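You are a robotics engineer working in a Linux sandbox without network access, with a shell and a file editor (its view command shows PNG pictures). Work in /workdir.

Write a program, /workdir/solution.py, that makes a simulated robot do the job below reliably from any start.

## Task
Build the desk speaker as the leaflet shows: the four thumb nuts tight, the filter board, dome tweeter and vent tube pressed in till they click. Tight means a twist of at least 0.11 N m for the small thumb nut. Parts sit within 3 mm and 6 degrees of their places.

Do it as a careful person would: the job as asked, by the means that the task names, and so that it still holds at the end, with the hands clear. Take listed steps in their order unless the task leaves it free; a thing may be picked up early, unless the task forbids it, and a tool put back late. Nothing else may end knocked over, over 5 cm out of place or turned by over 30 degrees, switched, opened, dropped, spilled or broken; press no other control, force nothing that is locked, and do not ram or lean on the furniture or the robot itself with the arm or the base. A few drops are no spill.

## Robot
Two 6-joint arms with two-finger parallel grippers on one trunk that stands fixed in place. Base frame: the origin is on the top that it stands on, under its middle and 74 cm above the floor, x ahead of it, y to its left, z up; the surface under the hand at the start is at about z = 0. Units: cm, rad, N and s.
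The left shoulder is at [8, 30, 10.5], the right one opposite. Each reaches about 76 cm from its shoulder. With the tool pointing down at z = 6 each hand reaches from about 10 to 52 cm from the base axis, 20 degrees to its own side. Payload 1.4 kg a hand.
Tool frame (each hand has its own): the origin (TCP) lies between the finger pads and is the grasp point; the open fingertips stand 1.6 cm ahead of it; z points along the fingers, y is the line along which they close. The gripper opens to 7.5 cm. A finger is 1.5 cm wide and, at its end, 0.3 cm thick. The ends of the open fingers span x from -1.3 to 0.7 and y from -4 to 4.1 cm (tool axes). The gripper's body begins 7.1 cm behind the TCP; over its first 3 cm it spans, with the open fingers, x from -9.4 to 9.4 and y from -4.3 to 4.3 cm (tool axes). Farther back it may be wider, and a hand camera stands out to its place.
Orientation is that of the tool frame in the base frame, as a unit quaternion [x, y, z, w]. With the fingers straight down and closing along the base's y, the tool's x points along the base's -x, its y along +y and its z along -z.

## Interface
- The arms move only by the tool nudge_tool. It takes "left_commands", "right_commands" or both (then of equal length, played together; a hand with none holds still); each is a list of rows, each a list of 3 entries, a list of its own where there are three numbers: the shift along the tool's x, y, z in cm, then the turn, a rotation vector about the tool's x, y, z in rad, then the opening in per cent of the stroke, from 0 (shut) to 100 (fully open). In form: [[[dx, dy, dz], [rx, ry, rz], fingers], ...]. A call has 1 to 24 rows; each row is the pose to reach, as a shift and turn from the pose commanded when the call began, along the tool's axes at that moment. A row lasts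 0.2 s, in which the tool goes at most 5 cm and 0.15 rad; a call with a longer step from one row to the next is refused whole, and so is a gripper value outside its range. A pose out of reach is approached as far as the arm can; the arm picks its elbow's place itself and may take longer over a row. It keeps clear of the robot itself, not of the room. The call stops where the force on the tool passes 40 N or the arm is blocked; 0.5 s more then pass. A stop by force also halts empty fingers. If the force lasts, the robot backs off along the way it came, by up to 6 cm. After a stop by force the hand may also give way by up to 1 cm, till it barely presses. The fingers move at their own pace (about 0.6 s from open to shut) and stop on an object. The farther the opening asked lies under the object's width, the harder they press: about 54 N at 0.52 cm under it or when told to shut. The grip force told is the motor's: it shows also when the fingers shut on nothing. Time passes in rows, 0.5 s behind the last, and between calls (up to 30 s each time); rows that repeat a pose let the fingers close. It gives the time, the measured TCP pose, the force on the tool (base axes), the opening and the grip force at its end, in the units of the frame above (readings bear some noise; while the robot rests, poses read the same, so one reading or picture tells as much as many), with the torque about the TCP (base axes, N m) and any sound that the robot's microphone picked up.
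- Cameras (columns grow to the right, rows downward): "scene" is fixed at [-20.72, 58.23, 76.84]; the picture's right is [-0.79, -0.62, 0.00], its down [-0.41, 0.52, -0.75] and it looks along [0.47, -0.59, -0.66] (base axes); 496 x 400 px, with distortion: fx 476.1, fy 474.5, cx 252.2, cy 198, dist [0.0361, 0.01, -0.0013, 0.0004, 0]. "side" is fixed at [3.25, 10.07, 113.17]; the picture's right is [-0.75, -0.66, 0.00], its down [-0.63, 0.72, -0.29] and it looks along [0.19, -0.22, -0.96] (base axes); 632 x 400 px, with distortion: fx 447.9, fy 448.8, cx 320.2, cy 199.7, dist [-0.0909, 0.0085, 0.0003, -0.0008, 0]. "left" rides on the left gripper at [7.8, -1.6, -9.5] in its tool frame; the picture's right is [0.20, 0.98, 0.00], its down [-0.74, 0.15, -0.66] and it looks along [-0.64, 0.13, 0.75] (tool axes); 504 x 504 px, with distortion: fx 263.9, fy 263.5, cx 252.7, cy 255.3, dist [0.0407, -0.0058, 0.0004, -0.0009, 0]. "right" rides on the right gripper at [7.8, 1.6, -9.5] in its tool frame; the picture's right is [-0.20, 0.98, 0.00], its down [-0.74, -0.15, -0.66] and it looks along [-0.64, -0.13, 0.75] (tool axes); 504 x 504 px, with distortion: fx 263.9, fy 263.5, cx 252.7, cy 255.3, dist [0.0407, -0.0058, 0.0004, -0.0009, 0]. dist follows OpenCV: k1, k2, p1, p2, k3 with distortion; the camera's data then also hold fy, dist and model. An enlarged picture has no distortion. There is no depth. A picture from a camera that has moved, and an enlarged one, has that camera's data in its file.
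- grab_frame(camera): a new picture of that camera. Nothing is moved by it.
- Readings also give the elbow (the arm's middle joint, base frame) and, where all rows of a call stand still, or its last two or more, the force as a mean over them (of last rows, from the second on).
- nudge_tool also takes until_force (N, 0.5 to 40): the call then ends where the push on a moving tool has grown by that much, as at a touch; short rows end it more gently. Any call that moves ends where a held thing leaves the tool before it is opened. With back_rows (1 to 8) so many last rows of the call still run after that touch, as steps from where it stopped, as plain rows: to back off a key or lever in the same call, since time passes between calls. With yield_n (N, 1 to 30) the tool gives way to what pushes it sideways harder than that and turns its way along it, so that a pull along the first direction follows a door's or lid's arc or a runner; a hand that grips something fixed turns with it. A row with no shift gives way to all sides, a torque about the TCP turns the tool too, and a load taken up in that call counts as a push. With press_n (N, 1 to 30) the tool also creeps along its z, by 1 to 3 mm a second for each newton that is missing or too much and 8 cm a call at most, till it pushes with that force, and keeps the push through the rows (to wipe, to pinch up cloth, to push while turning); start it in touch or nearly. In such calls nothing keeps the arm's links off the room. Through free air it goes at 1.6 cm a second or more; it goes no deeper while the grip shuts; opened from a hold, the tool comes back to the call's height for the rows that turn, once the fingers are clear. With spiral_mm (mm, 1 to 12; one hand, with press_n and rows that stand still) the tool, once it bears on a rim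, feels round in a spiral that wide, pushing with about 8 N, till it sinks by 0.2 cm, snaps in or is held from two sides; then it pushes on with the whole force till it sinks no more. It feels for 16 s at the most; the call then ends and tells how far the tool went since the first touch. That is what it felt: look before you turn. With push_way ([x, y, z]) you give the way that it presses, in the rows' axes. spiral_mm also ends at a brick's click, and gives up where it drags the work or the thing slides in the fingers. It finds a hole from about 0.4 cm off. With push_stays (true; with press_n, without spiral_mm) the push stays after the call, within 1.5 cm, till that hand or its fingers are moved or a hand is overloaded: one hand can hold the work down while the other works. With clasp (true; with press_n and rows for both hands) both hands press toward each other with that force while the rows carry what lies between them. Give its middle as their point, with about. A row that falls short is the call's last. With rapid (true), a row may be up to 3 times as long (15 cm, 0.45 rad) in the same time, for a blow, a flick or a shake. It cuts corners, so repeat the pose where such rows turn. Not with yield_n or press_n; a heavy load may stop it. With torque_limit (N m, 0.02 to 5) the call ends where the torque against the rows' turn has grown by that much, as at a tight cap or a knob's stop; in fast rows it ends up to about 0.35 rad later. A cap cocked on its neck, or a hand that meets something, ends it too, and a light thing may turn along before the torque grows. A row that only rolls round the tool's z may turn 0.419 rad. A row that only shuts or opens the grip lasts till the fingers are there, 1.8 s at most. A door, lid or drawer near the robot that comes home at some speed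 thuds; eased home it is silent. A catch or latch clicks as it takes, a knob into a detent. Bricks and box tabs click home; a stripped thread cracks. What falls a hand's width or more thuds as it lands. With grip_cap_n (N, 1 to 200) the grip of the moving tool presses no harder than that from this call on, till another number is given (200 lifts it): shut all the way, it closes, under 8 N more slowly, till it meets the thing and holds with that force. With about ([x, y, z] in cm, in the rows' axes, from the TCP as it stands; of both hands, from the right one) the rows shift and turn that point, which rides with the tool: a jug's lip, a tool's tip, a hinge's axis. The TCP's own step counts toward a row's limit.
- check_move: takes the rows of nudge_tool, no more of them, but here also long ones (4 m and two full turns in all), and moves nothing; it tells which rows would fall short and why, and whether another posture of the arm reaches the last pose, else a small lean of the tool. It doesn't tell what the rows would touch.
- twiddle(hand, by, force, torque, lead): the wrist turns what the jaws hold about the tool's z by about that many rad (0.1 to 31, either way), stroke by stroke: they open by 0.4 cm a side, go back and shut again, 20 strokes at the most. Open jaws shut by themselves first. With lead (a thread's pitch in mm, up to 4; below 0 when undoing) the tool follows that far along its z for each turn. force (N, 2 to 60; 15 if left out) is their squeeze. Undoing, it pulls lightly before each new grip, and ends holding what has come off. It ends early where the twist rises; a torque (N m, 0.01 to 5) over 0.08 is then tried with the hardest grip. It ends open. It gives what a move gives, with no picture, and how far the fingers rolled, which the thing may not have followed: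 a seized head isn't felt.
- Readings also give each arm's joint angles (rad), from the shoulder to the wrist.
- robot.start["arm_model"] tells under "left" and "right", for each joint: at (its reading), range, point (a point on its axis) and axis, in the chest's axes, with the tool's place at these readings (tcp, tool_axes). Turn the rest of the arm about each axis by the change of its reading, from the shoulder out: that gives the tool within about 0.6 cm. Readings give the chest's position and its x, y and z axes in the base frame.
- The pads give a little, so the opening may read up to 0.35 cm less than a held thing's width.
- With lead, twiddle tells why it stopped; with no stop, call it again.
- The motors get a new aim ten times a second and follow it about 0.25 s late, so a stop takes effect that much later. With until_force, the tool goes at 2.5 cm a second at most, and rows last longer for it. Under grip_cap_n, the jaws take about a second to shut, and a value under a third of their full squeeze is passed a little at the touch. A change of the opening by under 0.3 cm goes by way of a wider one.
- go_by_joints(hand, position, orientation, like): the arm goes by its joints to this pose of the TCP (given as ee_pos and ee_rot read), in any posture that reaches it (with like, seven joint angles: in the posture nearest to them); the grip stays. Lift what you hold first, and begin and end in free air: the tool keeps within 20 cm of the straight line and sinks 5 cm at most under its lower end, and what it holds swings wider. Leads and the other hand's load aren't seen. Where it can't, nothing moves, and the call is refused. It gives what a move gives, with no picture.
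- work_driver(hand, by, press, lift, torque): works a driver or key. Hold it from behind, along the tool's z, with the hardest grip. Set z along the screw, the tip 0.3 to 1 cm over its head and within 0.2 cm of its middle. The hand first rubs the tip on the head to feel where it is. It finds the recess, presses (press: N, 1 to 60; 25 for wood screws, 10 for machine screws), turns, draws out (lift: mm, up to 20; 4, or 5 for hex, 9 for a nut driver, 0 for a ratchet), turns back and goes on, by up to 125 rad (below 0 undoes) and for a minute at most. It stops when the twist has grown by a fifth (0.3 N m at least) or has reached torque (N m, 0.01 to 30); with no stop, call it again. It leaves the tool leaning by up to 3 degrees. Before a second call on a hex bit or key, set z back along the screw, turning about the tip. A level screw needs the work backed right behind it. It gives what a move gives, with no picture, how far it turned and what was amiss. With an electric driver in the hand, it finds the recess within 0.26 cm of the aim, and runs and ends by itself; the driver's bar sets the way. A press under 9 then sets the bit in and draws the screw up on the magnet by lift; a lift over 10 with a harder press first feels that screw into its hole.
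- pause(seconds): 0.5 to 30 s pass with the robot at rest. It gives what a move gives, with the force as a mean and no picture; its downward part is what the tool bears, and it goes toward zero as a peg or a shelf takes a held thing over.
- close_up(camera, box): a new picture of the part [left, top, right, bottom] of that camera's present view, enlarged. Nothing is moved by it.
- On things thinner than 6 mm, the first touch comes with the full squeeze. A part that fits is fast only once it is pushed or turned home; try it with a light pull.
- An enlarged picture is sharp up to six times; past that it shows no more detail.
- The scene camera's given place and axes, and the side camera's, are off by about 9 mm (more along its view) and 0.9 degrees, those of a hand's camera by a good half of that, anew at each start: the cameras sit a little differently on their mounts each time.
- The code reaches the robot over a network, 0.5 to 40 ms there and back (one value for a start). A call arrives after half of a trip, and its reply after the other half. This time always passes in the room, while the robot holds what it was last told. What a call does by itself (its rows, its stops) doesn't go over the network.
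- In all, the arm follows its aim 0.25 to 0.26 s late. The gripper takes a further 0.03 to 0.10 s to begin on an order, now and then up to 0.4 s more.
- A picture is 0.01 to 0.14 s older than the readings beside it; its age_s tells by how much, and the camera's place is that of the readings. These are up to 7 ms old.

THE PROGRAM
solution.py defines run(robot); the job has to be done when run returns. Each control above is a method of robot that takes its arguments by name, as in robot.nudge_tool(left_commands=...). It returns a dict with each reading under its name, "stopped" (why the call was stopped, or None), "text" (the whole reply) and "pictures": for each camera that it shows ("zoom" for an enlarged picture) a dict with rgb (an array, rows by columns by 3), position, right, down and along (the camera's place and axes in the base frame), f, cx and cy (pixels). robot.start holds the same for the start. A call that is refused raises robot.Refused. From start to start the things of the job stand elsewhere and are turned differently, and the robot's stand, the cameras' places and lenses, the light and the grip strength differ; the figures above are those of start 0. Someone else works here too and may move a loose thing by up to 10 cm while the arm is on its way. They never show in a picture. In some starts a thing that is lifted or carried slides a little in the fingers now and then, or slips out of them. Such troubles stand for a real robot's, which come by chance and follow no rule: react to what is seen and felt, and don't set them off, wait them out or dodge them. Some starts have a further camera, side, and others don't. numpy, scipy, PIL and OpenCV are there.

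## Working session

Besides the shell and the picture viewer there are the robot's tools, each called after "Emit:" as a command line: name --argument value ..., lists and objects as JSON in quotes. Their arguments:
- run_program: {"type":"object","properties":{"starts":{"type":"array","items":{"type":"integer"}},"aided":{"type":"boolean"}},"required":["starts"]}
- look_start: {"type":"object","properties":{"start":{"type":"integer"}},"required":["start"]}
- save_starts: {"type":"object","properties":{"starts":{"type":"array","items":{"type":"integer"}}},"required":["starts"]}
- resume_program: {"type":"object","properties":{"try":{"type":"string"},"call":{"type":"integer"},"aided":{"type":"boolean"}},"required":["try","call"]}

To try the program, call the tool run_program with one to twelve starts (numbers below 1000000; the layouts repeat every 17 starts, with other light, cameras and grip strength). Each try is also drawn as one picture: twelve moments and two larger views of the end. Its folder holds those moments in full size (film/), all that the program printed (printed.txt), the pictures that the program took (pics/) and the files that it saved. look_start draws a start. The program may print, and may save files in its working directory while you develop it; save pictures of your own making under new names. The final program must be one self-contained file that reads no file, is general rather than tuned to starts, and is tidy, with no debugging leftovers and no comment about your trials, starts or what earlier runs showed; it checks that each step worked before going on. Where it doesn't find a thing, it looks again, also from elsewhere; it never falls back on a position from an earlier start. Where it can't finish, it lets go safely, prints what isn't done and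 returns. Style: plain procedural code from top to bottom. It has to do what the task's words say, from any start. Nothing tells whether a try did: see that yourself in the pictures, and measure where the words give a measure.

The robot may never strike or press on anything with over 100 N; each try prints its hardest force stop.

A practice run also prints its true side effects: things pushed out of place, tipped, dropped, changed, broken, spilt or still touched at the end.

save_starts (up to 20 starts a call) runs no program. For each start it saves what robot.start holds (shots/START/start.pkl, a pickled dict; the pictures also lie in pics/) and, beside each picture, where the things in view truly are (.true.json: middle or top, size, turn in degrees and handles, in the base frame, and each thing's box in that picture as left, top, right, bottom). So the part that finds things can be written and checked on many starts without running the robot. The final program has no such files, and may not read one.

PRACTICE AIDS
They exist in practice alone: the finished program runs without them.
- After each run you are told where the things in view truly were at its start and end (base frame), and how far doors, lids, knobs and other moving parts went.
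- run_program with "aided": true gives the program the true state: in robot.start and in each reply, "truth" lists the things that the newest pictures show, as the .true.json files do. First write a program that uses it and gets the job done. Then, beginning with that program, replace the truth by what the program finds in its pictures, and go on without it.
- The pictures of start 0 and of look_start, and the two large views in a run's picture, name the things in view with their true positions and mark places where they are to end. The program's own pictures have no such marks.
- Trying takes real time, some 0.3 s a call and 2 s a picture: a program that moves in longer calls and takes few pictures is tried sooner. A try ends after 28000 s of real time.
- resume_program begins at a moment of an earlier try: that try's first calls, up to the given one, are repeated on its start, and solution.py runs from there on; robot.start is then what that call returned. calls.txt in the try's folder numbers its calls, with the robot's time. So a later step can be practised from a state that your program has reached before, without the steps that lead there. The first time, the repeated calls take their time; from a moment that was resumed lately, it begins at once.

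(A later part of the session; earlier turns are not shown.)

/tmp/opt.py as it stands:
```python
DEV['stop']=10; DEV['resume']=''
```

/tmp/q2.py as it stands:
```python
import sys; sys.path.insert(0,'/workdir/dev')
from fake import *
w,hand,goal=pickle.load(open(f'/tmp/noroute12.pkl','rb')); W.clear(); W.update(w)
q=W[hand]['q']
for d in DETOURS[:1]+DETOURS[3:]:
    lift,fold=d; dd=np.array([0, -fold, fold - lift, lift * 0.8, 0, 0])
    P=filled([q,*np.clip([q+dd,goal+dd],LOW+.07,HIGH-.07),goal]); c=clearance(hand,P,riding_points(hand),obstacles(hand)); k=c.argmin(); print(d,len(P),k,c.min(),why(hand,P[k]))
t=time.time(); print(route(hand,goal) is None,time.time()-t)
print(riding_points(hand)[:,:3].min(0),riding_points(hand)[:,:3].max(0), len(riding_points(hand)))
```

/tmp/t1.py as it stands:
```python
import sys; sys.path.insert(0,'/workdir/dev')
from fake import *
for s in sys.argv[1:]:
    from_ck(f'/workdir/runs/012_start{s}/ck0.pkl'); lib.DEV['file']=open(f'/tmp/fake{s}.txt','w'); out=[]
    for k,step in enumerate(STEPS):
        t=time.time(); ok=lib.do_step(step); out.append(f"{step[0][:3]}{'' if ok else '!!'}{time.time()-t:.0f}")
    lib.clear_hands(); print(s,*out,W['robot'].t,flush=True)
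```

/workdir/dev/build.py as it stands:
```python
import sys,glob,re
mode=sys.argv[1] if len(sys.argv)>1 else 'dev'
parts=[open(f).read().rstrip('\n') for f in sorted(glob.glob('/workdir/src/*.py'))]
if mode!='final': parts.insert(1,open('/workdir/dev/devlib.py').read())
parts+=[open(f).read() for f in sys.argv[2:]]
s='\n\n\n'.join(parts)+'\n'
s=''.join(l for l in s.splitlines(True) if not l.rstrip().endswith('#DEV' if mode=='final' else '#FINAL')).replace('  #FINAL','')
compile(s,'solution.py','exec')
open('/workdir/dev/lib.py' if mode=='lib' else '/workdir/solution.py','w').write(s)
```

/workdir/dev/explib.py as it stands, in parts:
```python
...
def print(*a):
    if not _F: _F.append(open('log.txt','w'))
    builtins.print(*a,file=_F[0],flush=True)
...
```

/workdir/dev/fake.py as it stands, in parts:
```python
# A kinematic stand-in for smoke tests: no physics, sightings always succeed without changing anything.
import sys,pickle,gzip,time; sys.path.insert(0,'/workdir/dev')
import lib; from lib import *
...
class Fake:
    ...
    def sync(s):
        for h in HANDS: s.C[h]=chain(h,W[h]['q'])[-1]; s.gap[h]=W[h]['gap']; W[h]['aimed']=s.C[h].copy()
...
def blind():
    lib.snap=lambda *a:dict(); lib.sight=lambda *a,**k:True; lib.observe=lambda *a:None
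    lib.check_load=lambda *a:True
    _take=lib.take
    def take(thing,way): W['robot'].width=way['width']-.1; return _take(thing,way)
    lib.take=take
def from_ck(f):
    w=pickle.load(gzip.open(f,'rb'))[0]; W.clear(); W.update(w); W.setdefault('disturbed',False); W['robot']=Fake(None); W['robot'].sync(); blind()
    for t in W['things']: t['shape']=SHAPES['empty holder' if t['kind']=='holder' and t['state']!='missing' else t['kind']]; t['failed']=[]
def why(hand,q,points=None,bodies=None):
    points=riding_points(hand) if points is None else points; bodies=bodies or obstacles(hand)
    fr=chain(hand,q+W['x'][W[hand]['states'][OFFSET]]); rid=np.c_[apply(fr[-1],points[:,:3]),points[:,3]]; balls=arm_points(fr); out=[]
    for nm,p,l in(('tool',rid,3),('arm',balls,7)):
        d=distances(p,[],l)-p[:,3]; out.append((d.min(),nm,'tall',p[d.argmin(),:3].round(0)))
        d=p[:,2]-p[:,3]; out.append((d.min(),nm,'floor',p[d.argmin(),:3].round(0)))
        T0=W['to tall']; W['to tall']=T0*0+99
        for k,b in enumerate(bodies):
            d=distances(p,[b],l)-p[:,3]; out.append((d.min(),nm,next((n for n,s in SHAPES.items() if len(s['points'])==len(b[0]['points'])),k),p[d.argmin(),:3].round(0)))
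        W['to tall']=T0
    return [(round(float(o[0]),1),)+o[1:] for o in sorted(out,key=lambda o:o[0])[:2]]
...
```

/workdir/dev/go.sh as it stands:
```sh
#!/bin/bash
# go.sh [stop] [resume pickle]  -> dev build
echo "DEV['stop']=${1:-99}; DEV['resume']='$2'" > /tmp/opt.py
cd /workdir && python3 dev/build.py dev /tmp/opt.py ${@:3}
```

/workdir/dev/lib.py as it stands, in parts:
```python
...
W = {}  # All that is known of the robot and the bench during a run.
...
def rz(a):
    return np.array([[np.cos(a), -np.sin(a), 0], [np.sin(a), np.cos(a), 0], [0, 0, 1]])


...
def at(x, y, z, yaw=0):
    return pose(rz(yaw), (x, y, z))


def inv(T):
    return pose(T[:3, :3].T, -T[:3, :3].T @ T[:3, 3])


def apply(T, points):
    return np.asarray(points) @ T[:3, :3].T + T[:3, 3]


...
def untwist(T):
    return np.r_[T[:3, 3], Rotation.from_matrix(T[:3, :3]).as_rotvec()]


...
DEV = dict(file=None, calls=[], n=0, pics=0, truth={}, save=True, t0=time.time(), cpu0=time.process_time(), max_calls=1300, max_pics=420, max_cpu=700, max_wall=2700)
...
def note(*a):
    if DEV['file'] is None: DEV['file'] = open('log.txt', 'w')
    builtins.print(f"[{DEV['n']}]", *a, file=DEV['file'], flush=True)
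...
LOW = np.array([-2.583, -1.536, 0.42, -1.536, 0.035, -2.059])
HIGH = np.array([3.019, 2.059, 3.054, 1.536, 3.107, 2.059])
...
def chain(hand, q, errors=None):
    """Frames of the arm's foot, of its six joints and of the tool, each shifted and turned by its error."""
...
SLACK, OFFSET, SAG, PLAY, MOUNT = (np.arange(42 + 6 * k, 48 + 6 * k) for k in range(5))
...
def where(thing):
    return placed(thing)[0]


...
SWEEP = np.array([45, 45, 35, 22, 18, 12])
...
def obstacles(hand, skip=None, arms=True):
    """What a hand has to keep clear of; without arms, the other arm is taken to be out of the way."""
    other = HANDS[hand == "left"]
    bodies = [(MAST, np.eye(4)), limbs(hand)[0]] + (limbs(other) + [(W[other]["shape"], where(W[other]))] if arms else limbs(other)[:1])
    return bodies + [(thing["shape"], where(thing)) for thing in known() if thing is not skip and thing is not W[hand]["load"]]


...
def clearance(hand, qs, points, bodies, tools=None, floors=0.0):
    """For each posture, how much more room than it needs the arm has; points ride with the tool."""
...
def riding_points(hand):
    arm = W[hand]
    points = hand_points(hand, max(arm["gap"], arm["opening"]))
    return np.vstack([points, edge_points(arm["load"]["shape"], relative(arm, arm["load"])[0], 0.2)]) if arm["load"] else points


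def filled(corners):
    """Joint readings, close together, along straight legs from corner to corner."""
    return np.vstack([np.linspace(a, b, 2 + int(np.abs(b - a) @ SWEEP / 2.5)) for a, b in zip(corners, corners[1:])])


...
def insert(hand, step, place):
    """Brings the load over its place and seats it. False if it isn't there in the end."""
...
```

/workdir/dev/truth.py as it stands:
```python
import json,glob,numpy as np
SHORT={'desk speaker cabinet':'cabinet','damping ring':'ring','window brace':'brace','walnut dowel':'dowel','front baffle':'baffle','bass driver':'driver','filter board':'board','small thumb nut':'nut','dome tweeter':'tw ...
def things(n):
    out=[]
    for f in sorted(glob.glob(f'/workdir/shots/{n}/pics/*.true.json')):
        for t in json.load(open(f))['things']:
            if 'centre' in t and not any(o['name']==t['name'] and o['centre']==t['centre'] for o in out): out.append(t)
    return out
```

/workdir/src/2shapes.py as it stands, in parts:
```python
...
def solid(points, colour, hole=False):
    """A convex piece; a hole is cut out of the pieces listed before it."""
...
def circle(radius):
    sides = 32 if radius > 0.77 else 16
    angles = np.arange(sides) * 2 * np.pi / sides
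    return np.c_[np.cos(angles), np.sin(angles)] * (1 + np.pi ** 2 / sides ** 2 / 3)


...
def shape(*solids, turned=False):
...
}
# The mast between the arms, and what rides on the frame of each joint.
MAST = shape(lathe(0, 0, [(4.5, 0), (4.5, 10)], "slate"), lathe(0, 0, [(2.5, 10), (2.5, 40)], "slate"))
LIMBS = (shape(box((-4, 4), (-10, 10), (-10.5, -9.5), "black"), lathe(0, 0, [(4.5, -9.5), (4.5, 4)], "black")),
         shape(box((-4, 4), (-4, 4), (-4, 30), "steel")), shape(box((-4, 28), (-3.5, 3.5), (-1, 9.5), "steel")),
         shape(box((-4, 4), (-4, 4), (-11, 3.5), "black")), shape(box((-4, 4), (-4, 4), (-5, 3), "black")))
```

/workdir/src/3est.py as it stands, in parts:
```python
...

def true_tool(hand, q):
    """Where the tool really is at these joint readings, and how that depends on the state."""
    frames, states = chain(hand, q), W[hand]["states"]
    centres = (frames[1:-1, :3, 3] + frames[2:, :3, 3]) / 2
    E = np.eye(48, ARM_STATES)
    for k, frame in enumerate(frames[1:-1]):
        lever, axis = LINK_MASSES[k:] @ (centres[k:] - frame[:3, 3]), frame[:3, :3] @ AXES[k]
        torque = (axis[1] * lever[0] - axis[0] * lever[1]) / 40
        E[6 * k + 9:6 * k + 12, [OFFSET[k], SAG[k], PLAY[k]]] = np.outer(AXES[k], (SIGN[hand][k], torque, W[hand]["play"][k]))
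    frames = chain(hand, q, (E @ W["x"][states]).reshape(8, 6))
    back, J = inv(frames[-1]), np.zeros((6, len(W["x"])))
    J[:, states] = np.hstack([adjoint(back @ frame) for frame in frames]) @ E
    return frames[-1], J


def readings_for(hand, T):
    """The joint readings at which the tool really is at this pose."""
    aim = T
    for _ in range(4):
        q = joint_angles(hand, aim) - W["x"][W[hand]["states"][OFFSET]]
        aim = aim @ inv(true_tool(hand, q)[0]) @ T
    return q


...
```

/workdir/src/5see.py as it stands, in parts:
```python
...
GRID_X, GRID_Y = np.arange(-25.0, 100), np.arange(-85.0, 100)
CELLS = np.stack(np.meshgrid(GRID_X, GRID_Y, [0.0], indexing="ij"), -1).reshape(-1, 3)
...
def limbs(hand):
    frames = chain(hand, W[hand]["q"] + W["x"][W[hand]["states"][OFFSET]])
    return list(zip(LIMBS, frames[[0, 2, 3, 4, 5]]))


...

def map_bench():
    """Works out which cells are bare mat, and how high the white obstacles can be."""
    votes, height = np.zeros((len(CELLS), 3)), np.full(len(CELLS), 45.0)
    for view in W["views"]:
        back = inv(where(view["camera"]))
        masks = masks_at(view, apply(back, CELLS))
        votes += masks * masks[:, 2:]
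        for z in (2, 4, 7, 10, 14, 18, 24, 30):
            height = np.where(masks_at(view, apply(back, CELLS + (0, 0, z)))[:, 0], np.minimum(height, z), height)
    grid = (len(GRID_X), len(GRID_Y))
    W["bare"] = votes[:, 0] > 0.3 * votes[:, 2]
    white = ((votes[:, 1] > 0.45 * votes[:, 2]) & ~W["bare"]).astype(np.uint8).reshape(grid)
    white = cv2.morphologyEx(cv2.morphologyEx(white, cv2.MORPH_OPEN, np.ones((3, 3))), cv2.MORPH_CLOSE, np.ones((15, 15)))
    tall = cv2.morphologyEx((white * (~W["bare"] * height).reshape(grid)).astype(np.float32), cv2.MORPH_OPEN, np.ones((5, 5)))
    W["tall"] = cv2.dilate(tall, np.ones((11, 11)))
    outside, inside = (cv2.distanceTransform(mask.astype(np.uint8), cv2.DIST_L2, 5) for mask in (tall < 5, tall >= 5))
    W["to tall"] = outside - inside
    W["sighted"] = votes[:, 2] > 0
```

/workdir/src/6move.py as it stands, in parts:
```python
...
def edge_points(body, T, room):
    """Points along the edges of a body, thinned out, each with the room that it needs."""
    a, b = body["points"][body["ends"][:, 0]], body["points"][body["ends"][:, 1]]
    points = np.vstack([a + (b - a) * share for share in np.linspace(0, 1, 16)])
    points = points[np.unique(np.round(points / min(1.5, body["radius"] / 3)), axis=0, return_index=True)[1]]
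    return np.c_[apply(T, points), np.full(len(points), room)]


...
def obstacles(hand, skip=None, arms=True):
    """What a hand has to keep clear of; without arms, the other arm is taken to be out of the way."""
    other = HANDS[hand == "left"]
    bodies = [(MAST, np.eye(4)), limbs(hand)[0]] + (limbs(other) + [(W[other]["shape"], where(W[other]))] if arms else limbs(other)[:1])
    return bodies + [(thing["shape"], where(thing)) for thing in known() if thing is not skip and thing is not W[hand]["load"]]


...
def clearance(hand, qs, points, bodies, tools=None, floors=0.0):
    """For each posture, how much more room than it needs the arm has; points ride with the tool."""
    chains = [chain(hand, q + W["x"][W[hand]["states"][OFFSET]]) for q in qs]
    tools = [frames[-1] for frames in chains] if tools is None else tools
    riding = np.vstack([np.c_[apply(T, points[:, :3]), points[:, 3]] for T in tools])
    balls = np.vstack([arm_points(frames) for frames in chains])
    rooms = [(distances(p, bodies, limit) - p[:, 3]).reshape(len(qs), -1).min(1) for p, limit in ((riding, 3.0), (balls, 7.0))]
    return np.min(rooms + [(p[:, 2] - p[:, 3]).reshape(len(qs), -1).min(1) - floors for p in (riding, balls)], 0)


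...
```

```bash
cd /workdir; cat >> /tmp/q2.py <<'P'
ends, points, bodies = np.array([W[hand]["q"], goal]), riding_points(hand), obstacles(hand)
trip = dict(hand=hand, ends=ends, points=points, bodies=bodies, rooms=np.minimum(1.0, clearance(hand, ends, points, bodies)) - 0.15,
                lows=[max(0, apply(where(dict(hand=hand, q=q)), points[:, :3])[:, 2].min() - 2.5) for q in ends], limits=(LOW + 0.07, HIGH - 0.07))
print(trip['rooms'],trip['lows'])
dd=np.array([0, -.35, .35 - .55, .55 * 0.8, 0, 0])
path=filled([q,*np.clip([q+dd,goal+dd],LOW+.07,HIGH-.07),goal])
apart = np.abs(path[:, None] - trip["ends"]) @ SWEEP
needed, floors = np.minimum(1.0, (trip["rooms"] + 0.12 * apart).min(1)), np.minimum(4.0, (trip["lows"] + 0.15 * apart).min(1))
print(needed); print(floors); print(clearance(hand,path,points,bodies,None,floors))
print(apply(where(W[hand]),points[:,:3])[:,2].min(), apply(chain(hand,q+W['x'][W[hand]['states'][OFFSET]])[-1],points[:,:3])[:,2].min())
P
python3 /tmp/q2.py | tail -12
```

```text
(0.75, 0.6) 69 68 1.4485931873321534 [(1.4, 'tool', 'cabinet', array([25., 12.,  7.])), (2.0, 'arm', 'tall', array([ 12., -18.,  20.]))]
[0] explore None
True 6.219309568405151
[ -9.4   -4.84 -12.81] [11.48  4.84  3.43] 358
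[0.85 0.85] [np.float64(1.4231263871127817), np.float64(5.687580752018377)]
[0.85 1.   1.   1.   1.   1.   1.   1.   1.   1.   1.   1.   1.   1.   1.   1.   1.   1.   1.   1.   1.   1.   1.   1.   1.   1.   1.   1.   1.   1.   1.   1.   1.   1.   1.   1.   1.   1.   1.
 1.   1.   1.   1.   1.   1.   1.   1.   1.   1.   1.   1.   1.   1.   1.   1.   1.   1.   1.   1.   0.85]
[1.42 1.79 2.15 2.52 2.88 3.25 3.62 3.98 4.   4.   4.   4.   4.   4.   4.   4.   4.   4.   4.   4.   4.   4.   4.   4.   4.   4.   4.   4.   4.   4.   4.   4.   4.   4.   4.   4.   4.   4.   4.
 4.   4.   4.   4.   4.   4.   4.   4.   4.   4.   4.   4.   4.   4.   4.   4.   4.   4.   4.   4.   4.  ]
[0.74 2.   2.   2.   2.   2.   2.   2.   2.   2.   2.   2.   2.   2.   2.   2.   2.   2.   2.   2.   2.   2.   2.   2.   2.   2.   2.   2.   2.   2.   2.   2.   2.   2.   2.   2.   2.   2.   2.
 2.   2.   2.   2.   2.   2.   2.   2.   2.   2.   2.   2.   2.   2.   2.   2.   2.   2.   2.   1.6  1.45]
3.9231263871127817 2.3637319158535286
```

```bash
cd /workdir; python3 - <<'P'
import re
def sub(f,a,b):
    s=open(f).read(); assert s.count(a)==1,(f,a,s.count(a)); open(f,'w').write(s.replace(a,b))
sub('src/3est.py','''def true_tool(hand, q):
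    """Where the tool really is at these joint readings, and how that depends on the state."""
    frames, states = chain(hand, q), W[hand]["states"]
    centres = (frames[1:-1, :3, 3] + frames[2:, :3, 3]) / 2
''','''def true_chain(hand, q):
    """Where the arm's frames really are at these joint readings, and how their errors depend on the arm's states."""
    frames = chain(hand, q)
    centres = (frames[1:-1, :3, 3] + frames[2:, :3, 3]) / 2
''')
sub('src/3est.py','''    frames = chain(hand, q, (E @ W["x"][states]).reshape(8, 6))
    back, J = inv(frames[-1]), np.zeros((6, len(W["x"])))
    J[:, states] = np.hstack''','''    return chain(hand, q, (E @ W["x"][W[hand]["states"]]).reshape(8, 6)), E


def true_tool(hand, q):
    """Where the tool really is at these joint readings, and how that depends on the state."""
    frames, E = true_chain(hand, q)
    back, J = inv(frames[-1]), np.zeros((6, len(W["x"])))
    J[:, W[hand]["states"]] = np.hstack''')
sub('src/3est.py','aim = aim @ inv(true_tool(hand, q)[0]) @ T','aim = aim @ inv(true_chain(hand, q)[0][-1]) @ T')
sub('src/6move.py','chains = [chain(hand, q + W["x"][W[hand]["states"][OFFSET]]) for q in qs]','chains = [true_chain(hand, q)[0] for q in qs]')
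sub('src/5see.py','''    frames = chain(hand, W[hand]["q"] + W["x"][W[hand]["states"][OFFSET]])
    return list(zip(LIMBS, frames[[0, 2, 3, 4, 5]]))''','''    return list(zip(LIMBS, true_chain(hand, W[hand]["q"])[0][[0, 2, 3, 4, 5]]))''')
sub('src/2shapes.py','''# The mast between''','''# The leaflet's stand, from the middle of its front edge; it leans back.
LEAFLET = shape(solid([(x, y, z) for x, z in ((-0.7, 0), (11.3, 27), (14, 27), (20, 0)) for y in (-22, 22)], "steel"))
# The mast between''')
sub('src/5see.py','''def map_bench():''','''def find_leaflet(white, bare):
    """Pose of the leaflet's stand, whose footprint juts out from the wall; None if the map shows none."""
    offsets, best = np.stack(np.meshgrid(*[np.arange(-30, 31)] * 2, [0], indexing="ij"), -1)[:, :, 0], (0.55, None)
    for yaw in np.arange(0, 2 * np.pi, np.pi / 60):
        depth, across, _ = np.moveaxis(offsets @ rz(yaw), -1, 0)
        zones = [(np.abs(depth - middle) <= deep) & (np.abs(across - side) <= wide)
                 for middle, deep, side, wide in ((4, 4, 0, 21), (-2, 2, 0, 21), (5, 5, 24, 3), (5, 5, -24, 3))]
        inside, before, left, right = (cv2.filter2D(white - 0.3 * bare, -1, zone / zone.sum(), borderType=cv2.BORDER_CONSTANT) for zone in zones)
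        score = (inside - before / 2 - (left + right) / 4) * (inside > 0.8) * (np.maximum(left, right) < 0.5)
        if score.max() > best[0]:
            best = score.max(), at(*CELLS[score.argmax()], yaw)
    note("leaflet", best[0], best[1] is not None and (best[1][:2, 3], np.degrees(untwist(best[1])[5])))  #DEV
    return best[1]


def map_bench():''')
sub('src/5see.py','''    tall = cv2.morphologyEx((white *''','''    leaflet = find_leaflet(white.astype(float), W["bare"].reshape(grid))
    W["fixtures"] = [(MAST, np.eye(4))] + ([] if leaflet is None else [(LEAFLET, leaflet)])
    if leaflet is not None:
        white[np.all(np.abs(apply(inv(leaflet), CELLS) - (8, 0, 0)) < (11, 26, 1), 1).reshape(grid)] = 0
    tall = cv2.morphologyEx((white *''')
sub('src/6move.py','bodies = [(MAST, np.eye(4)), limbs(hand)[0]] + (','bodies = W["fixtures"] + limbs(hand)[:1] + (')
sub('dev/fake.py',"fr=chain(hand,q+W['x'][W[hand]['states'][OFFSET]])","fr=true_chain(hand,q)[0]")
sub('dev/fake.py',"W['robot'].sync(); blind()","W['robot'].sync(); blind(); map_bench()")
P
python3 dev/build.py lib; cat > /tmp/q3.py <<'P'
import sys,glob; sys.path.insert(0,'/workdir/dev')
from fake import *
ims=[]
for f in sorted(glob.glob('/workdir/runs/012_start*/ck0.pkl')):
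    t=time.time(); print(f); from_ck(f); print(time.time()-t)
    im=np.dstack([W['bare'].reshape(len(GRID_X),-1)*0,W['bare'].reshape(len(GRID_X),-1)*120,W['tall']*3]).astype(np.uint8)
    im[...,0]=(W['to tall']<0)*255
    im=np.ascontiguousarray(cv2.resize(im[::-1,::-1],None,fx=2,fy=2,interpolation=0))
    px=lambda p:(int((GRID_Y[-1]-p[1])*2),int((GRID_X[-1]-p[0])*2))
    for b,T in W['fixtures']:
        for p in edge_points(b,T,0): cv2.circle(im,px(p),1,(255,255,255),-1)
    ims.append(im)
ims+=[ims[0]*0]*2
cv2.imwrite('/tmp/a.png',np.vstack([np.hstack(ims[k:k+4]) for k in (0,4,8)]))
P
python3 /tmp/q3.py
```

```text
/workdir/runs/012_start0/ck0.pkl
[0] leaflet 1.0467875046090638 (array([56., -5.]), np.float64(3.0000000000000004))
0.9460179805755615
/workdir/runs/012_start1/ck0.pkl
[0] leaflet 1.1572548782914562 (array([57., 25.]), np.float64(3.0000000000000004))
0.8895485401153564
/workdir/runs/012_start10/ck0.pkl
[0] leaflet 1.1325990656038016 (array([56., 24.]), np.float64(-3.000000000000031))
0.8414802551269531
/workdir/runs/012_start12/ck0.pkl
[0] leaflet 1.0589312605715822 (array([57., 23.]), np.float64(3.0000000000000004))
0.8855776786804199
/workdir/runs/012_start14/ck0.pkl
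[0] leaflet 0.8759634406147757 (array([53., 25.]), np.float64(3.0000000000000004))
0.8756470680236816
/workdir/runs/012_start3/ck0.pkl
[0] leaflet 1.102832240326819 (array([51., -2.]), np.float64(3.0000000000000004))
0.789818286895752
/workdir/runs/012_start4/ck0.pkl
[0] leaflet 0.9641228659303868 (array([52., 21.]), np.float64(-3.000000000000031))
0.9431304931640625
/workdir/runs/012_start5/ck0.pkl
[0] leaflet 1.094304433772877 (array([56.,  4.]), np.float64(3.0000000000000004))
0.9169387817382812
/workdir/runs/012_start7/ck0.pkl
[0] leaflet 1.0433421929778355 (array([57., -8.]), np.float64(3.0000000000000004))
0.8726086616516113
/workdir/runs/012_start8/ck0.pkl
[0] leaflet 1.201957293733429 (array([56., 22.]), np.float64(3.0000000000000004))
0.8171625137329102
```

View /tmp/a.png

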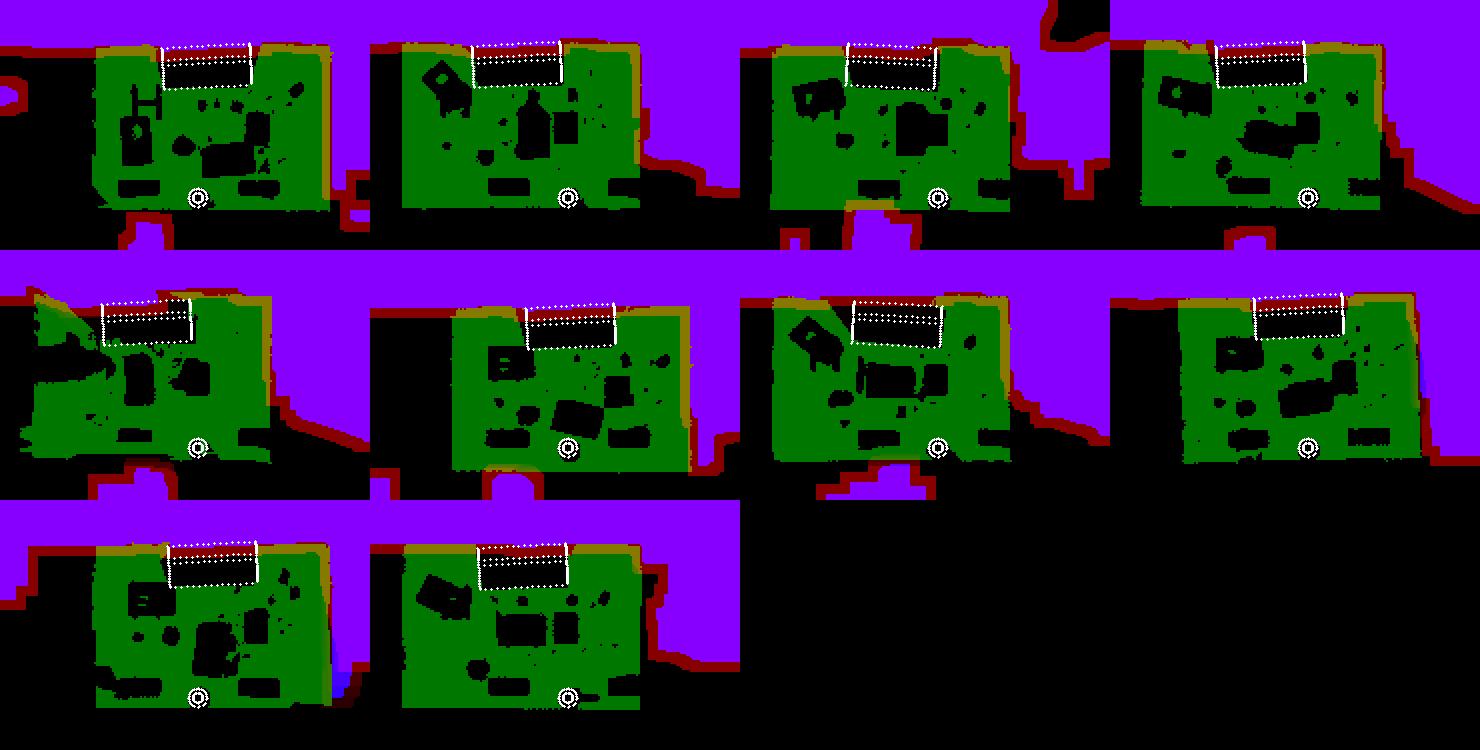

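```bash
cd /workdir; python3 - <<'P'
def sub(f,a,b):
    s=open(f).read(); assert s.count(a)==1,(f,a,s.count(a)); open(f,'w').write(s.replace(a,b))
sub('src/5see.py','((4, 4, 0, 21), (-2, 2, 0, 21), (5, 5, 24, 3), (5, 5, -24, 3))','((4.5, 4, 0, 21.5), (-1.5, 2, 0, 21.5), (5.5, 5, 24, 2.5), (5.5, 5, -24, 2.5))')
sub('src/5see.py','''    for yaw in np.arange(0, 2 * np.pi, np.pi / 60):
        depth''','''    for yaw in np.radians(np.arange(-105, 106, 3)):
        depth''')
sub('src/5see.py','cv2.filter2D(white - 0.3 * bare, -1,','cv2.filter2D(np.float32(white - 0.3 * bare), -1,')
sub('src/5see.py','find_leaflet(white.astype(float), ','find_leaflet(white, ')
sub('src/2shapes.py','((-0.7, 0), (11.3, 27), (14, 27), (20, 0))','((-0.5, 0), (11.5, 27), (14, 27), (20, 0))')
P
python3 dev/build.py lib; python3 /tmp/q3.py | grep -v pkl; dev/sum.sh 012; (python3 /tmp/t1.py 0 1 3 4 5 & python3 /tmp/t1.py 7 8 10 12 14; wait)
```

```text
[0] leaflet 1.0486745 (array([56., -3.]), np.float64(0.0))
0.6924667358398438
[0] leaflet 1.2123837 (array([57., 25.]), np.float64(0.0))
0.6584963798522949
[0] leaflet 1.1807791 (array([55., 23.]), np.float64(-3.0000000000000004))
0.6162843704223633
[0] leaflet 1.0456395 (array([57., 25.]), np.float64(0.0))
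0.62677001953125
[0] leaflet 0.8443067 (array([ 10., -65.]), np.float64(-18.0))
0.6232199668884277
[0] leaflet 1.0795698 (array([50.,  0.]), np.float64(0.0))
0.5537929534912109
[0] leaflet 1.0301744 (array([52., 21.]), np.float64(-3.0000000000000004))
0.6096971035003662
[0] leaflet 1.1125697 (array([55.,  6.]), np.float64(0.0))
0.6426446437835693
[0] leaflet 1.0598954 (array([57., -6.]), np.float64(0.0))
0.5471653938293457
[0] leaflet 1.2026279 (array([55., 23.]), np.float64(0.0))
0.5566694736480713
0 |0:r16ep?|1:r16 SLID(ring) ep+|2:r0eep+|3:r0 lost(dowel) r0ep+|4:r0ep+|5:r0~r0ep+|6:r0~r0~r0ep?|7:l16 dropped(baffle)  lost(baffle) l8l8l8l8l16r24 lost(baffle) r16 FAILED(7)  || t=556.7 calls [311] rss 196 cpu 48 wall 728
1 ~|0:~l8ep+|1:l24ep+|2:l0ep+|3:l16ep+|4:l8epp+|5:l0ep+|6:r16e SLID(dowel) eeeeeeee SLID(dowel) l0epppepppepppepppeeeeepppl0ep+|7:l24l24l24l24l24l24l24l24 FAILED(7)  || t=779.5 calls [493] rss 195 cpu 62 wall 967
3 |0:r16ep?|1:r0 lost(ring) r0 lost(ring) r0ep?|2:r0 SLID(brace) ep+|3:r0ep+|4:r8ep+|5:r8ep+|6:r0ep+|7:l8l8l8l8~ FAILED(7)  || t=333.8 calls [207] rss 189 cpu 35 wall 442
4 |0:l0ep?|1:r16>l8ep+|2:l0eeep+|3:l24ep+|4:l24ep+|5:r24epp?|6:l0 lost(dowel) l0 lost(dowel) l0 lost(dowel) l0 lost(dowel) l0 lost(dowel) l0 lost(dowel) l0 lost(dowel) l0 lost(dowel)  FAILED(6) |7:l40l16l40l16l40l16l24> lost(baffle) l16 FAILED(7)  || t=1138.0 calls [586] rss 223 cpu 156 wall 1405
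5 |0:l16ep+|1:r16ep?|2:r8eep+|3:r8epp+|4:r24~r24ep+|5:r0ep+|6:r8ep+|7:l8l8l8l8l8l0ep+|8:l0l0ep+|9:r0ep+|10:r0>l0ep+|11:r0ep+|12:r24>l0ep+|13:r8eppp+|14:l8ep+ || t=1331.0 calls [493] rss 198 cpu 65 wall 1862
7 |0:r24>r0~r0ep+|1:r16ep+|2:r0eep+|3:r0ep+|4:r0ep+|5:r0ep+|6:r8ep+|7:l8l0 FAILED(7)  || t=403.0 calls [224] rss 195 cpu 39 wall 517
8 |0:r8>~ FAILED(0) ~ || t=60.0 calls [34] rss 192 cpu 16 wall 91
10 ~|0:r0>l0eep+|1:l24ep+|2:l0eep+|3:l0epppepppeppp+|4:l0ep+|5:l32ep+|6:~ FAILED(6) |7:l16l16ep+|8:l0ep+|9:l0ep+|10:l0ep+|11:r0>~r16>~r0>~r16>~l24>~l0 lost(nut) l0 lost(nut) l0 lost(nut)  FAILED(11) |12:l0 lost(nut) l0 lost(nut) l0 lost(nut) l0 lost(nut) l0 lost(nut) l0 lost(nut) l0 lost(nut) l0 lost(nut)  FAILED(12) |13:l8ep+|14:l0ep+ || t=1500.8 calls [590] rss 222 cpu 126 wall 2047
12 |0:r16~ FAILED(0) ~ || t=94.0 calls [46] rss 192 cpu 20 wall 131
14  lost(dowel)  lost(brace)  lost(tube) |0:l24eeep?|1:l0ep+|2: lost(nut)  lost(nut)  FAILED(2) |3:l0eppp+|4:l0epppepppeppp+|5:r24>l8epppeppp+|6:l32eep+|7:l24l16l24l16l24l24l24l24 FAILED(7)  || t=635.3 calls [373] rss 195 cpu 100 wall 828
[0] leaflet 1.0598954 (array([57., -6.]), np.float64(0.0))
[0] leaflet 1.0486745 (array([56., -3.]), np.float64(0.0))
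7 boa1 rin1 bra0 dow1 dow1 dow0 dow0 baf0 dri1 nut2 nut3 nut3 nut3 tub1 twe1 660.6999999999988
0 boa0 rin1 bra0 dow0 dow0 dow1 dow!!7 baf1 dri1 nut2 nut2 nut2 nut2 tub1 twe1 671.399999999999
8 boa1 rin1 bra0 dow1 dow1 dow0 dow0 baf1 dri1 nut2 nut2 nut2 nut2 tub0 twe1 657.8999999999992
1 boa!!6 rin1 bra0 dow0 dow0 dow1 dow1 baf1 dri2 nut2 nut2 nut2 nut2 tub1 twe1 637.8999999999988
10 boa1 rin1 bra0 dow1 dow1 dow0 dow!!6 baf1 dri0 nut3 nut2 nut2 nut2 tub1 twe0 669.2999999999993
3 boa1 rin1 bra1 dow0 dow0 dow1 dow1 baf1 dri1 nut3 nut3 nut2 nut3 tub1 twe1 647.6999999999994
12 boa0 rin1 bra0 dow0 dow1 dow1 dow1 baf1 dri1 nut2 nut2 nut2 nut2 tub0 twe1 624.7999999999996
4 boa1 rin2 bra0 dow1 dow0 dow0 dow!!6 baf1 dri3 nut2 nut2 nut2 nut2 tub1 twe1 689.8999999999988
5 boa0 rin1 bra0 dow1 dow0 dow1 dow!!6 baf1 dri1 nut3 nut3 nut3 nut3 tub1 twe1 718.9999999999992
The tube is still in the left hand: there is no safe place for it within reach.
14 boa0 rin1 bra!!6 dow1 dow0 dow1 dow0 baf1 dri!!6 nut3 nut2 nut1 nut4 tub!!23 twe!!16 672.6999999999997
```

```bash
cd /workdir; python3 - <<'P'
def sub(f,a,b):
    s=open(f).read(); assert s.count(a)==1,(f,a,s.count(a)); open(f,'w').write(s.replace(a,b))
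sub('src/5see.py','''        inside, before, left, right = (cv2.filter2D(np.float32(white - 0.3 * bare), -1, zone / zone.sum(), borderType=cv2.BORDER_CONSTANT) for zone in zones)
        score = (inside - before / 2 - (left + right) / 4) * (inside > 0.8) * (np.maximum(left, right) < 0.5)
''','''        inside, before, left, right = (cv2.filter2D(np.float32(white) - bare, -1, zone / zone.sum(), borderType=cv2.BORDER_CONSTANT) for zone in zones)
        score = (inside - before / 2 - (left + right) / 4) * (inside > 0.7) * (before < -0.3) * (np.maximum(left, right) < 0.4) * (left + right < -0.5)
''')
sub('src/5see.py','(0.55, None)','(1.1, None)')
P
python3 dev/build.py lib; python3 /tmp/q3.py | grep leaflet; grep -n 'dowel' runs/012_start4/log.txt | grep -v 'fitted\|held' | tail -42 | cut -c1-190 | head -30; python3 -c "
import sys; sys.path.insert(0,'dev')
from truth import things
print([t['centre'] for t in things(4) if 'dowel' in t['name']])"
```

```text
[0] leaflet 1.6374419 (array([55., -3.]), np.float64(0.0))
[0] leaflet 1.7701163 (array([56., 25.]), np.float64(0.0))
[0] leaflet 1.7325581 (array([55., 23.]), np.float64(-3.0000000000000004))
[0] leaflet 1.600814 (array([56., 25.]), np.float64(0.0))
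[0] leaflet 1.2924418 (array([52., 23.]), np.float64(3.0000000000000004))
[0] leaflet 1.643721 (array([50., -1.]), np.float64(0.0))
[0] leaflet 1.5670929 (array([52., 20.]), np.float64(-3.0000000000000004))
[0] leaflet 1.7024419 (array([55.,  6.]), np.float64(0.0))
[0] leaflet 1.5402325 (array([56., -6.]), np.float64(0.0))
[0] leaflet 1.829535 (array([55., 23.]), np.float64(0.0))
1787:[483] try left dowel [52.43 48.4 ] score -2.05 share 0.20 part 0.96 px 308 match 0.51
1788:[483] try left dowel [42.63 47.2 ] score -1.76 share 0.01 part 1.00 px 615 match 0.30
1797:[485] try left dowel [37.23 48.43] score -1.87 share 0.13 part 1.00 px 191 match 0.35
1798:[485] try left dowel [44.31 63.4 ] score -2.15 share 0.00 part 1.00 px 162 match 0.28
1799:[485] try left dowel [37.94 59.  ] score -1.82 share 0.05 part 1.00 px 217 match 0.38
1806:[487] try left dowel [38.51 47.6 ] score -1.96 share 0.17 part 1.00 px 131 match 0.37
1807:[487] try left dowel [42.09 39.2 ] score -1.22 share 0.00 part 0.00 px 1 match 1.00
1808:[487] try left dowel [39.2  61.91] score -1.86 share 0.20 part 1.00 px 109 match 0.45
1809:[487] try left dowel [42.49 32.66] score -1.68 share 0.71 part 0.20 px 26 match 1.00
1810:[487] try left dowel [41.49 13.2 ] score -1.09 share 0.00 part 0.05 px 10 match 0.64
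1820:[489] try left dowel [44.   14.86] score -0.93 share 0.00 part 0.09 px 9 match 0.86
1821:[489] try left dowel [39.2 12. ] score -4.00 share 0.00 part 0.27 px 33 match 0.97
1836:[492] try right dowel [43.11 17.37] score -0.89 share 0.00 part 0.07 px 11 match 1.00
1837:[492] try right dowel [43.4 17.8] score -1.28 share 0.00 part 0.00 px 0 match 0.00
1847:[494] try right dowel [45.   17.66] score -1.80 share 0.00 part 0.09 px 14 match 0.45
1848:[494] try right dowel [25.  35.2] score -4.00 share 0.56 part 0.54 px 55 match 0.94
1849:[494] try right dowel [44.6  15.74] score -1.08 share 0.00 part 0.01 px 2 match 1.00
1850:[494] try right dowel [40.2 12.6] score -4.00 share 0.00 part 0.10 px 24 match 0.54
1863:[496] try right dowel [45.2  18.43] score -1.38 share 0.00 part 0.05 px 3 match 0.68
1864:[496] try right dowel [38.6 12. ] score -4.00 share 0.28 part 1.00 px 86 match 0.75
1874:[498] try right dowel [43.26 20.89] score -1.43 share 0.00 part 0.03 px 2 match 1.00
1875:[498] try right dowel [41.69 17.  ] score -1.35 share 0.00 part 0.08 px 7 match 0.95
1876:[498] try right dowel [41.  16.6] score -4.00 share 0.00 part 0.00 px 0 match 0.00
1882:[501] try left dowel [43.46 62.11] score -2.05 share 0.20 part 1.00 px 211 match 0.81
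1883:[501] try left dowel [36.83 61.51] score -1.87 share 0.16 part 1.00 px 216 match 0.36
1884:[501] try left dowel [40.86 61.94] score -2.27 share 0.11 part 1.00 px 218 match 0.83
1892:[504] try left dowel [ -6.11 -14.14] score -1.93 share 0.15 part 1.00 px 120 match 0.98
1893:[504] try left dowel [ -3.6 -17.8] score -2.04 share 0.06 part 1.00 px 102 match 0.20
1894:[504] try left dowel [ -3.63 -15.89] score -2.02 share 0.09 part 1.00 px 110 match 0.20
1902:[506] try left dowel [43.69 61.91] score -1.84 share 0.16 part 1.00 px 154 match 0.77
[[38.6, -16.7, 1.5], [41.2, -9.9, 1.5], [43.4, 32.5, 1.5], [47.3, -5.1, 1.5]]
```

```bash
cd /workdir; grep -n 'FOUND dowel\|lost dowel\|PLACED dowel' runs/012_start4/log.txt | cut -c1-200 | head; grep -n 'FOUND nut\|lost nut\|dropped\|thud' runs/012_start10/log.txt | cut -c1-200 | head -20;  grep -n 'FOUND dowel\|lost dowel' runs/012_start0/log.txt runs/012_start10/log.txt runs/012_start5/log.txt| cut -c1-200; grep -B3 -A3 'lost dowel' runs/012_start4/log.txt | head -24 | cut -c1-200
```

```text
80:[14] FOUND dowel [47.06 -4.88 -0.  ] yaw -0 err [-0.24  0.22 -0.  ] tilt 0
117:[16] FOUND dowel [ 38.27 -16.41  -0.  ] yaw 0 err [-0.33  0.29 -0.  ] tilt 0
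147:[18] FOUND dowel [40.62 -9.43 -0.  ] yaw -0 err [-0.58  0.47 -0.  ] tilt 0
520:[163] PLACED dowel True [-0.02 -0.02  0.04] TRUE in cabinet [-10.3   -5.86   6.9 ] foot [5.4, 8.4] yaw 144 tilt 0 cabinet [33.7, 24.2, 3.6] -92.0
554:[184] PLACED dowel True [-0.03 -0.01  0.11] TRUE in cabinet [-10.31   5.74   6.9 ] foot [5.4, 8.4] yaw 161 tilt 0 cabinet [33.7, 24.2, 3.6] -92.0
601:[210] PLACED dowel None [-0. -0. -0.] TRUE in cabinet [10.21 -5.85  6.9 ] foot [5.4, 8.4] yaw 268 tilt 0 cabinet [33.7, 24.2, 3.6] -92.0
704:[239] FOUND dowel [42.46 33.1  -0.  ] yaw -0 err [-0.94  0.6  -0.  ] tilt 0
708:[241] lost dowel [42.46 33.1  -0.  ]
837:[266] FOUND dowel [42.43 33.08 -0.  ] yaw 0 err [-0.97  0.58 -0.  ] tilt 0
842:[269] lost dowel [42.43 33.08 -0.  ]
112:[16] FOUND nut [23.58 -7.6   0.  ] yaw -0 err [-0.82  0.3   0.  ] tilt 0
114:[16] FOUND nut [ 53.27 -11.46  -0.  ] yaw -0 err [-1.03  0.44 -0.  ] tilt 0
161:[21] FOUND nut [ 36.59 -14.71   0.  ] yaw -0 err [-0.51  0.09  0.  ] tilt 0
163:[21] FOUND nut [14.15 17.22  0.  ] yaw 0 err [-0.35  0.12  0.  ] tilt 0
957:[405] lost nut [14.96  2.86  0.  ]
976:[411] FOUND nut [14.87  2.96 -0.  ] yaw -0 err [-0.83  0.06 -0.2 ] tilt 90
986:[414] lost nut [14.87  2.96 -0.  ]
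1026:[426] FOUND nut [14.87  2.95 -0.  ] yaw -0 err [-0.83  0.05 -0.2 ] tilt 90
1036:[429] lost nut [14.87  2.95 -0.  ]
1076:[441] FOUND nut [14.87  2.95 -0.  ] yaw -0 err [-0.83  0.05 -0.2 ] tilt 90
1086:[444] lost nut [14.87  2.95 -0.  ]
1128:[456] FOUND nut [14.88  2.92 -0.  ] yaw -0 err [-0.82  0.02 -0.2 ] tilt 90
1136:[459] lost nut [14.88  2.92 -0.  ]
1177:[471] FOUND nut [14.88  2.92 -0.  ] yaw -0 err [-0.82  0.02 -0.2 ] tilt 90
1184:[474] lost nut [14.88  2.92 -0.  ]
1202:[480] FOUND nut [14.87  2.96 -0.  ] yaw -0 err [-0.83  0.06 -0.2 ] tilt 90
1212:[483] lost nut [14.87  2.96 -0.  ]
1253:[495] FOUND nut [14.86  2.96 -0.  ] yaw -0 err [-0.84  0.06 -0.2 ] tilt 90
1261:[498] lost nut [14.86  2.96 -0.  ]
1300:[510] FOUND nut [14.87  2.93 -0.  ] yaw -0 err [-0.83  0.03 -0.2 ] tilt 90
runs/012_start0/log.txt:66:[14] FOUND dowel [ 44.68 -36.61   0.  ] yaw 0 err [ 1.28 -0.41  0.  ] tilt 0
runs/012_start0/log.txt:69:[14] FOUND dowel [ 27.35 -33.86  -0.  ] yaw 0 err [ 1.05 -0.26 -0.  ] tilt 0
runs/012_start0/log.txt:126:[22] FOUND dowel [ 53.83 -24.44  -0.  ] yaw -0 err [ 1.13  0.16 -0.  ] tilt 0
runs/012_start0/log.txt:395:[123] lost dowel [ 25.97 -33.86  -0.  ]
runs/012_start0/log.txt:402:[124] FOUND dowel [ 23.63 -30.5   -0.  ] yaw -0 err [-0.27 -0.3  -0.  ] tilt 0
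runs/012_start0/log.txt:404:[124] FOUND dowel [ 25.99 -33.93  -0.  ] yaw -0 err [-0.31 -0.33 -0.  ] tilt 0
runs/012_start10/log.txt:116:[16] FOUND dowel [17.79  9.6  -0.  ] yaw 0 err [-0.71  0.2  -0.  ] tilt 0
runs/012_start10/log.txt:136:[18] FOUND dowel [31.98 27.24 -0.  ] yaw -0 err [-0.42  0.14 -0.  ] tilt 0
runs/012_start10/log.txt:165:[21] FOUND dowel [49.73  2.09 -0.  ] yaw 0 err [-0.37 -0.01 -0.  ] tilt 0
runs/012_start5/log.txt:80:[14] FOUND dowel [ 41.54 -37.01  -0.  ] yaw 0 err [ 0.24  0.09 -0.  ] tilt 0
runs/012_start5/log.txt:105:[16] FOUND dowel [ 20.41 -28.03  -0.  ] yaw -0 err [-0.49  0.27 -0.  ] tilt 0
runs/012_start5/log.txt:142:[21] FOUND dowel [ 51.92 -18.87  -0.  ] yaw -0 err [-0.68  0.43 -0.  ] tilt 0
runs/012_start5/log.txt:523:[182] FOUND dowel [ 49.75 -42.81  -0.  ] yaw 0 err [ 0.45  1.19 -0.  ] tilt 0
[239] PLAN dowel ('left', 0, 0, 0, True, 0.5)
[239] travel left [-0.09  0.55  1.37  1.18  1.51 -0.07] 29
[240] nudge_tool left t=447.0 rows 13  at [42.77 33.36  6.62] lag [-0.26 -0.24 -0.52] F [0.4, -0.4, 1.3] gap 2.37 0.1 
[241] lost dowel [42.46 33.1  -0.  ]
[242] fit left pic77 cabinet loose share 0.82 col 1.00 blur 8.3 d [ 0.03  0.01 -0.02] [ 0.1 -0.1  0. ]
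[242] fit left pic77 baffle loose share 0.69 col 0.97 blur 1.3 d [ 0.01 -0.05  0.16] [-0.   0.2  0.1]
[242] try left dowel [52.43 48.6 ] score -1.95 share 0.34 part 0.94 px 289 match 0.54
--
[266] travel left [-0.09  0.54  1.37  1.18  1.51 -0.07] 53
[267] nudge_tool left t=501.1 rows 14  at [32.54 32.23 25.65] lag [ 0.37  0.12 -0.07] F [-0.9, 0.4, -2.2] gap 2.37 0.0 
[268] nudge_tool left t=504.4 rows 14  at [41.94 33.1   6.43] lag [ 0.43 -0.06 -0.31] F [-4.1, -0.3, -1.3] gap 2.37 0.1 
[269] lost dowel [42.43 33.08 -0.  ]
[270] fit left pic90 cabinet loose share 0.78 col 1.00 blur 5.5 d [-0.07 -0.01  0.02] [ 0. -0. -0.]
[270] fit left pic90 baffle loose share 0.70 col 0.98 blur 1.2 d [ 0.01 -0.02  0.07] [-0.   0.1  0. ]
[270] try left dowel [52.23 48.4 ] score -1.87 share 0.35 part 0.90 px 280 match 0.55
--
[294] travel left [-0.09  0.54  1.37  1.18  1.51 -0.07] 52
[295] nudge_tool left t=561.2 rows 14  at [32.7  32.37 25.57] lag [0.25 0.05 0.08] F [-1.3, 0.1, -1.9] gap 2.37 0.0 
[296] nudge_tool left t=564.5 rows 14  at [42.03 33.04  6.49] lag [ 0.35  0.   -0.37] F [2.3, 0.1, 1.8] gap 2.37 0.2 
[297] lost dowel [42.44 33.08 -0.  ]
[298] fit left pic103 cabinet loose share 0.73 col 0.97 blur 5.3 d [-0.01  0.01  0.  ] [ 0. -0. -0.]
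[298] fit left pic103 baffle loose share 0.72 col 0.99 blur 1.1 d [-0.    0.01  0.04] [-0.  0. -0.]
[298] try left dowel [52.2 48.4] score -2.01 share 0.33 part 0.89 px 274 match 0.54
--
```

```bash
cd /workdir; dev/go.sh
```

```text
(no output)
```

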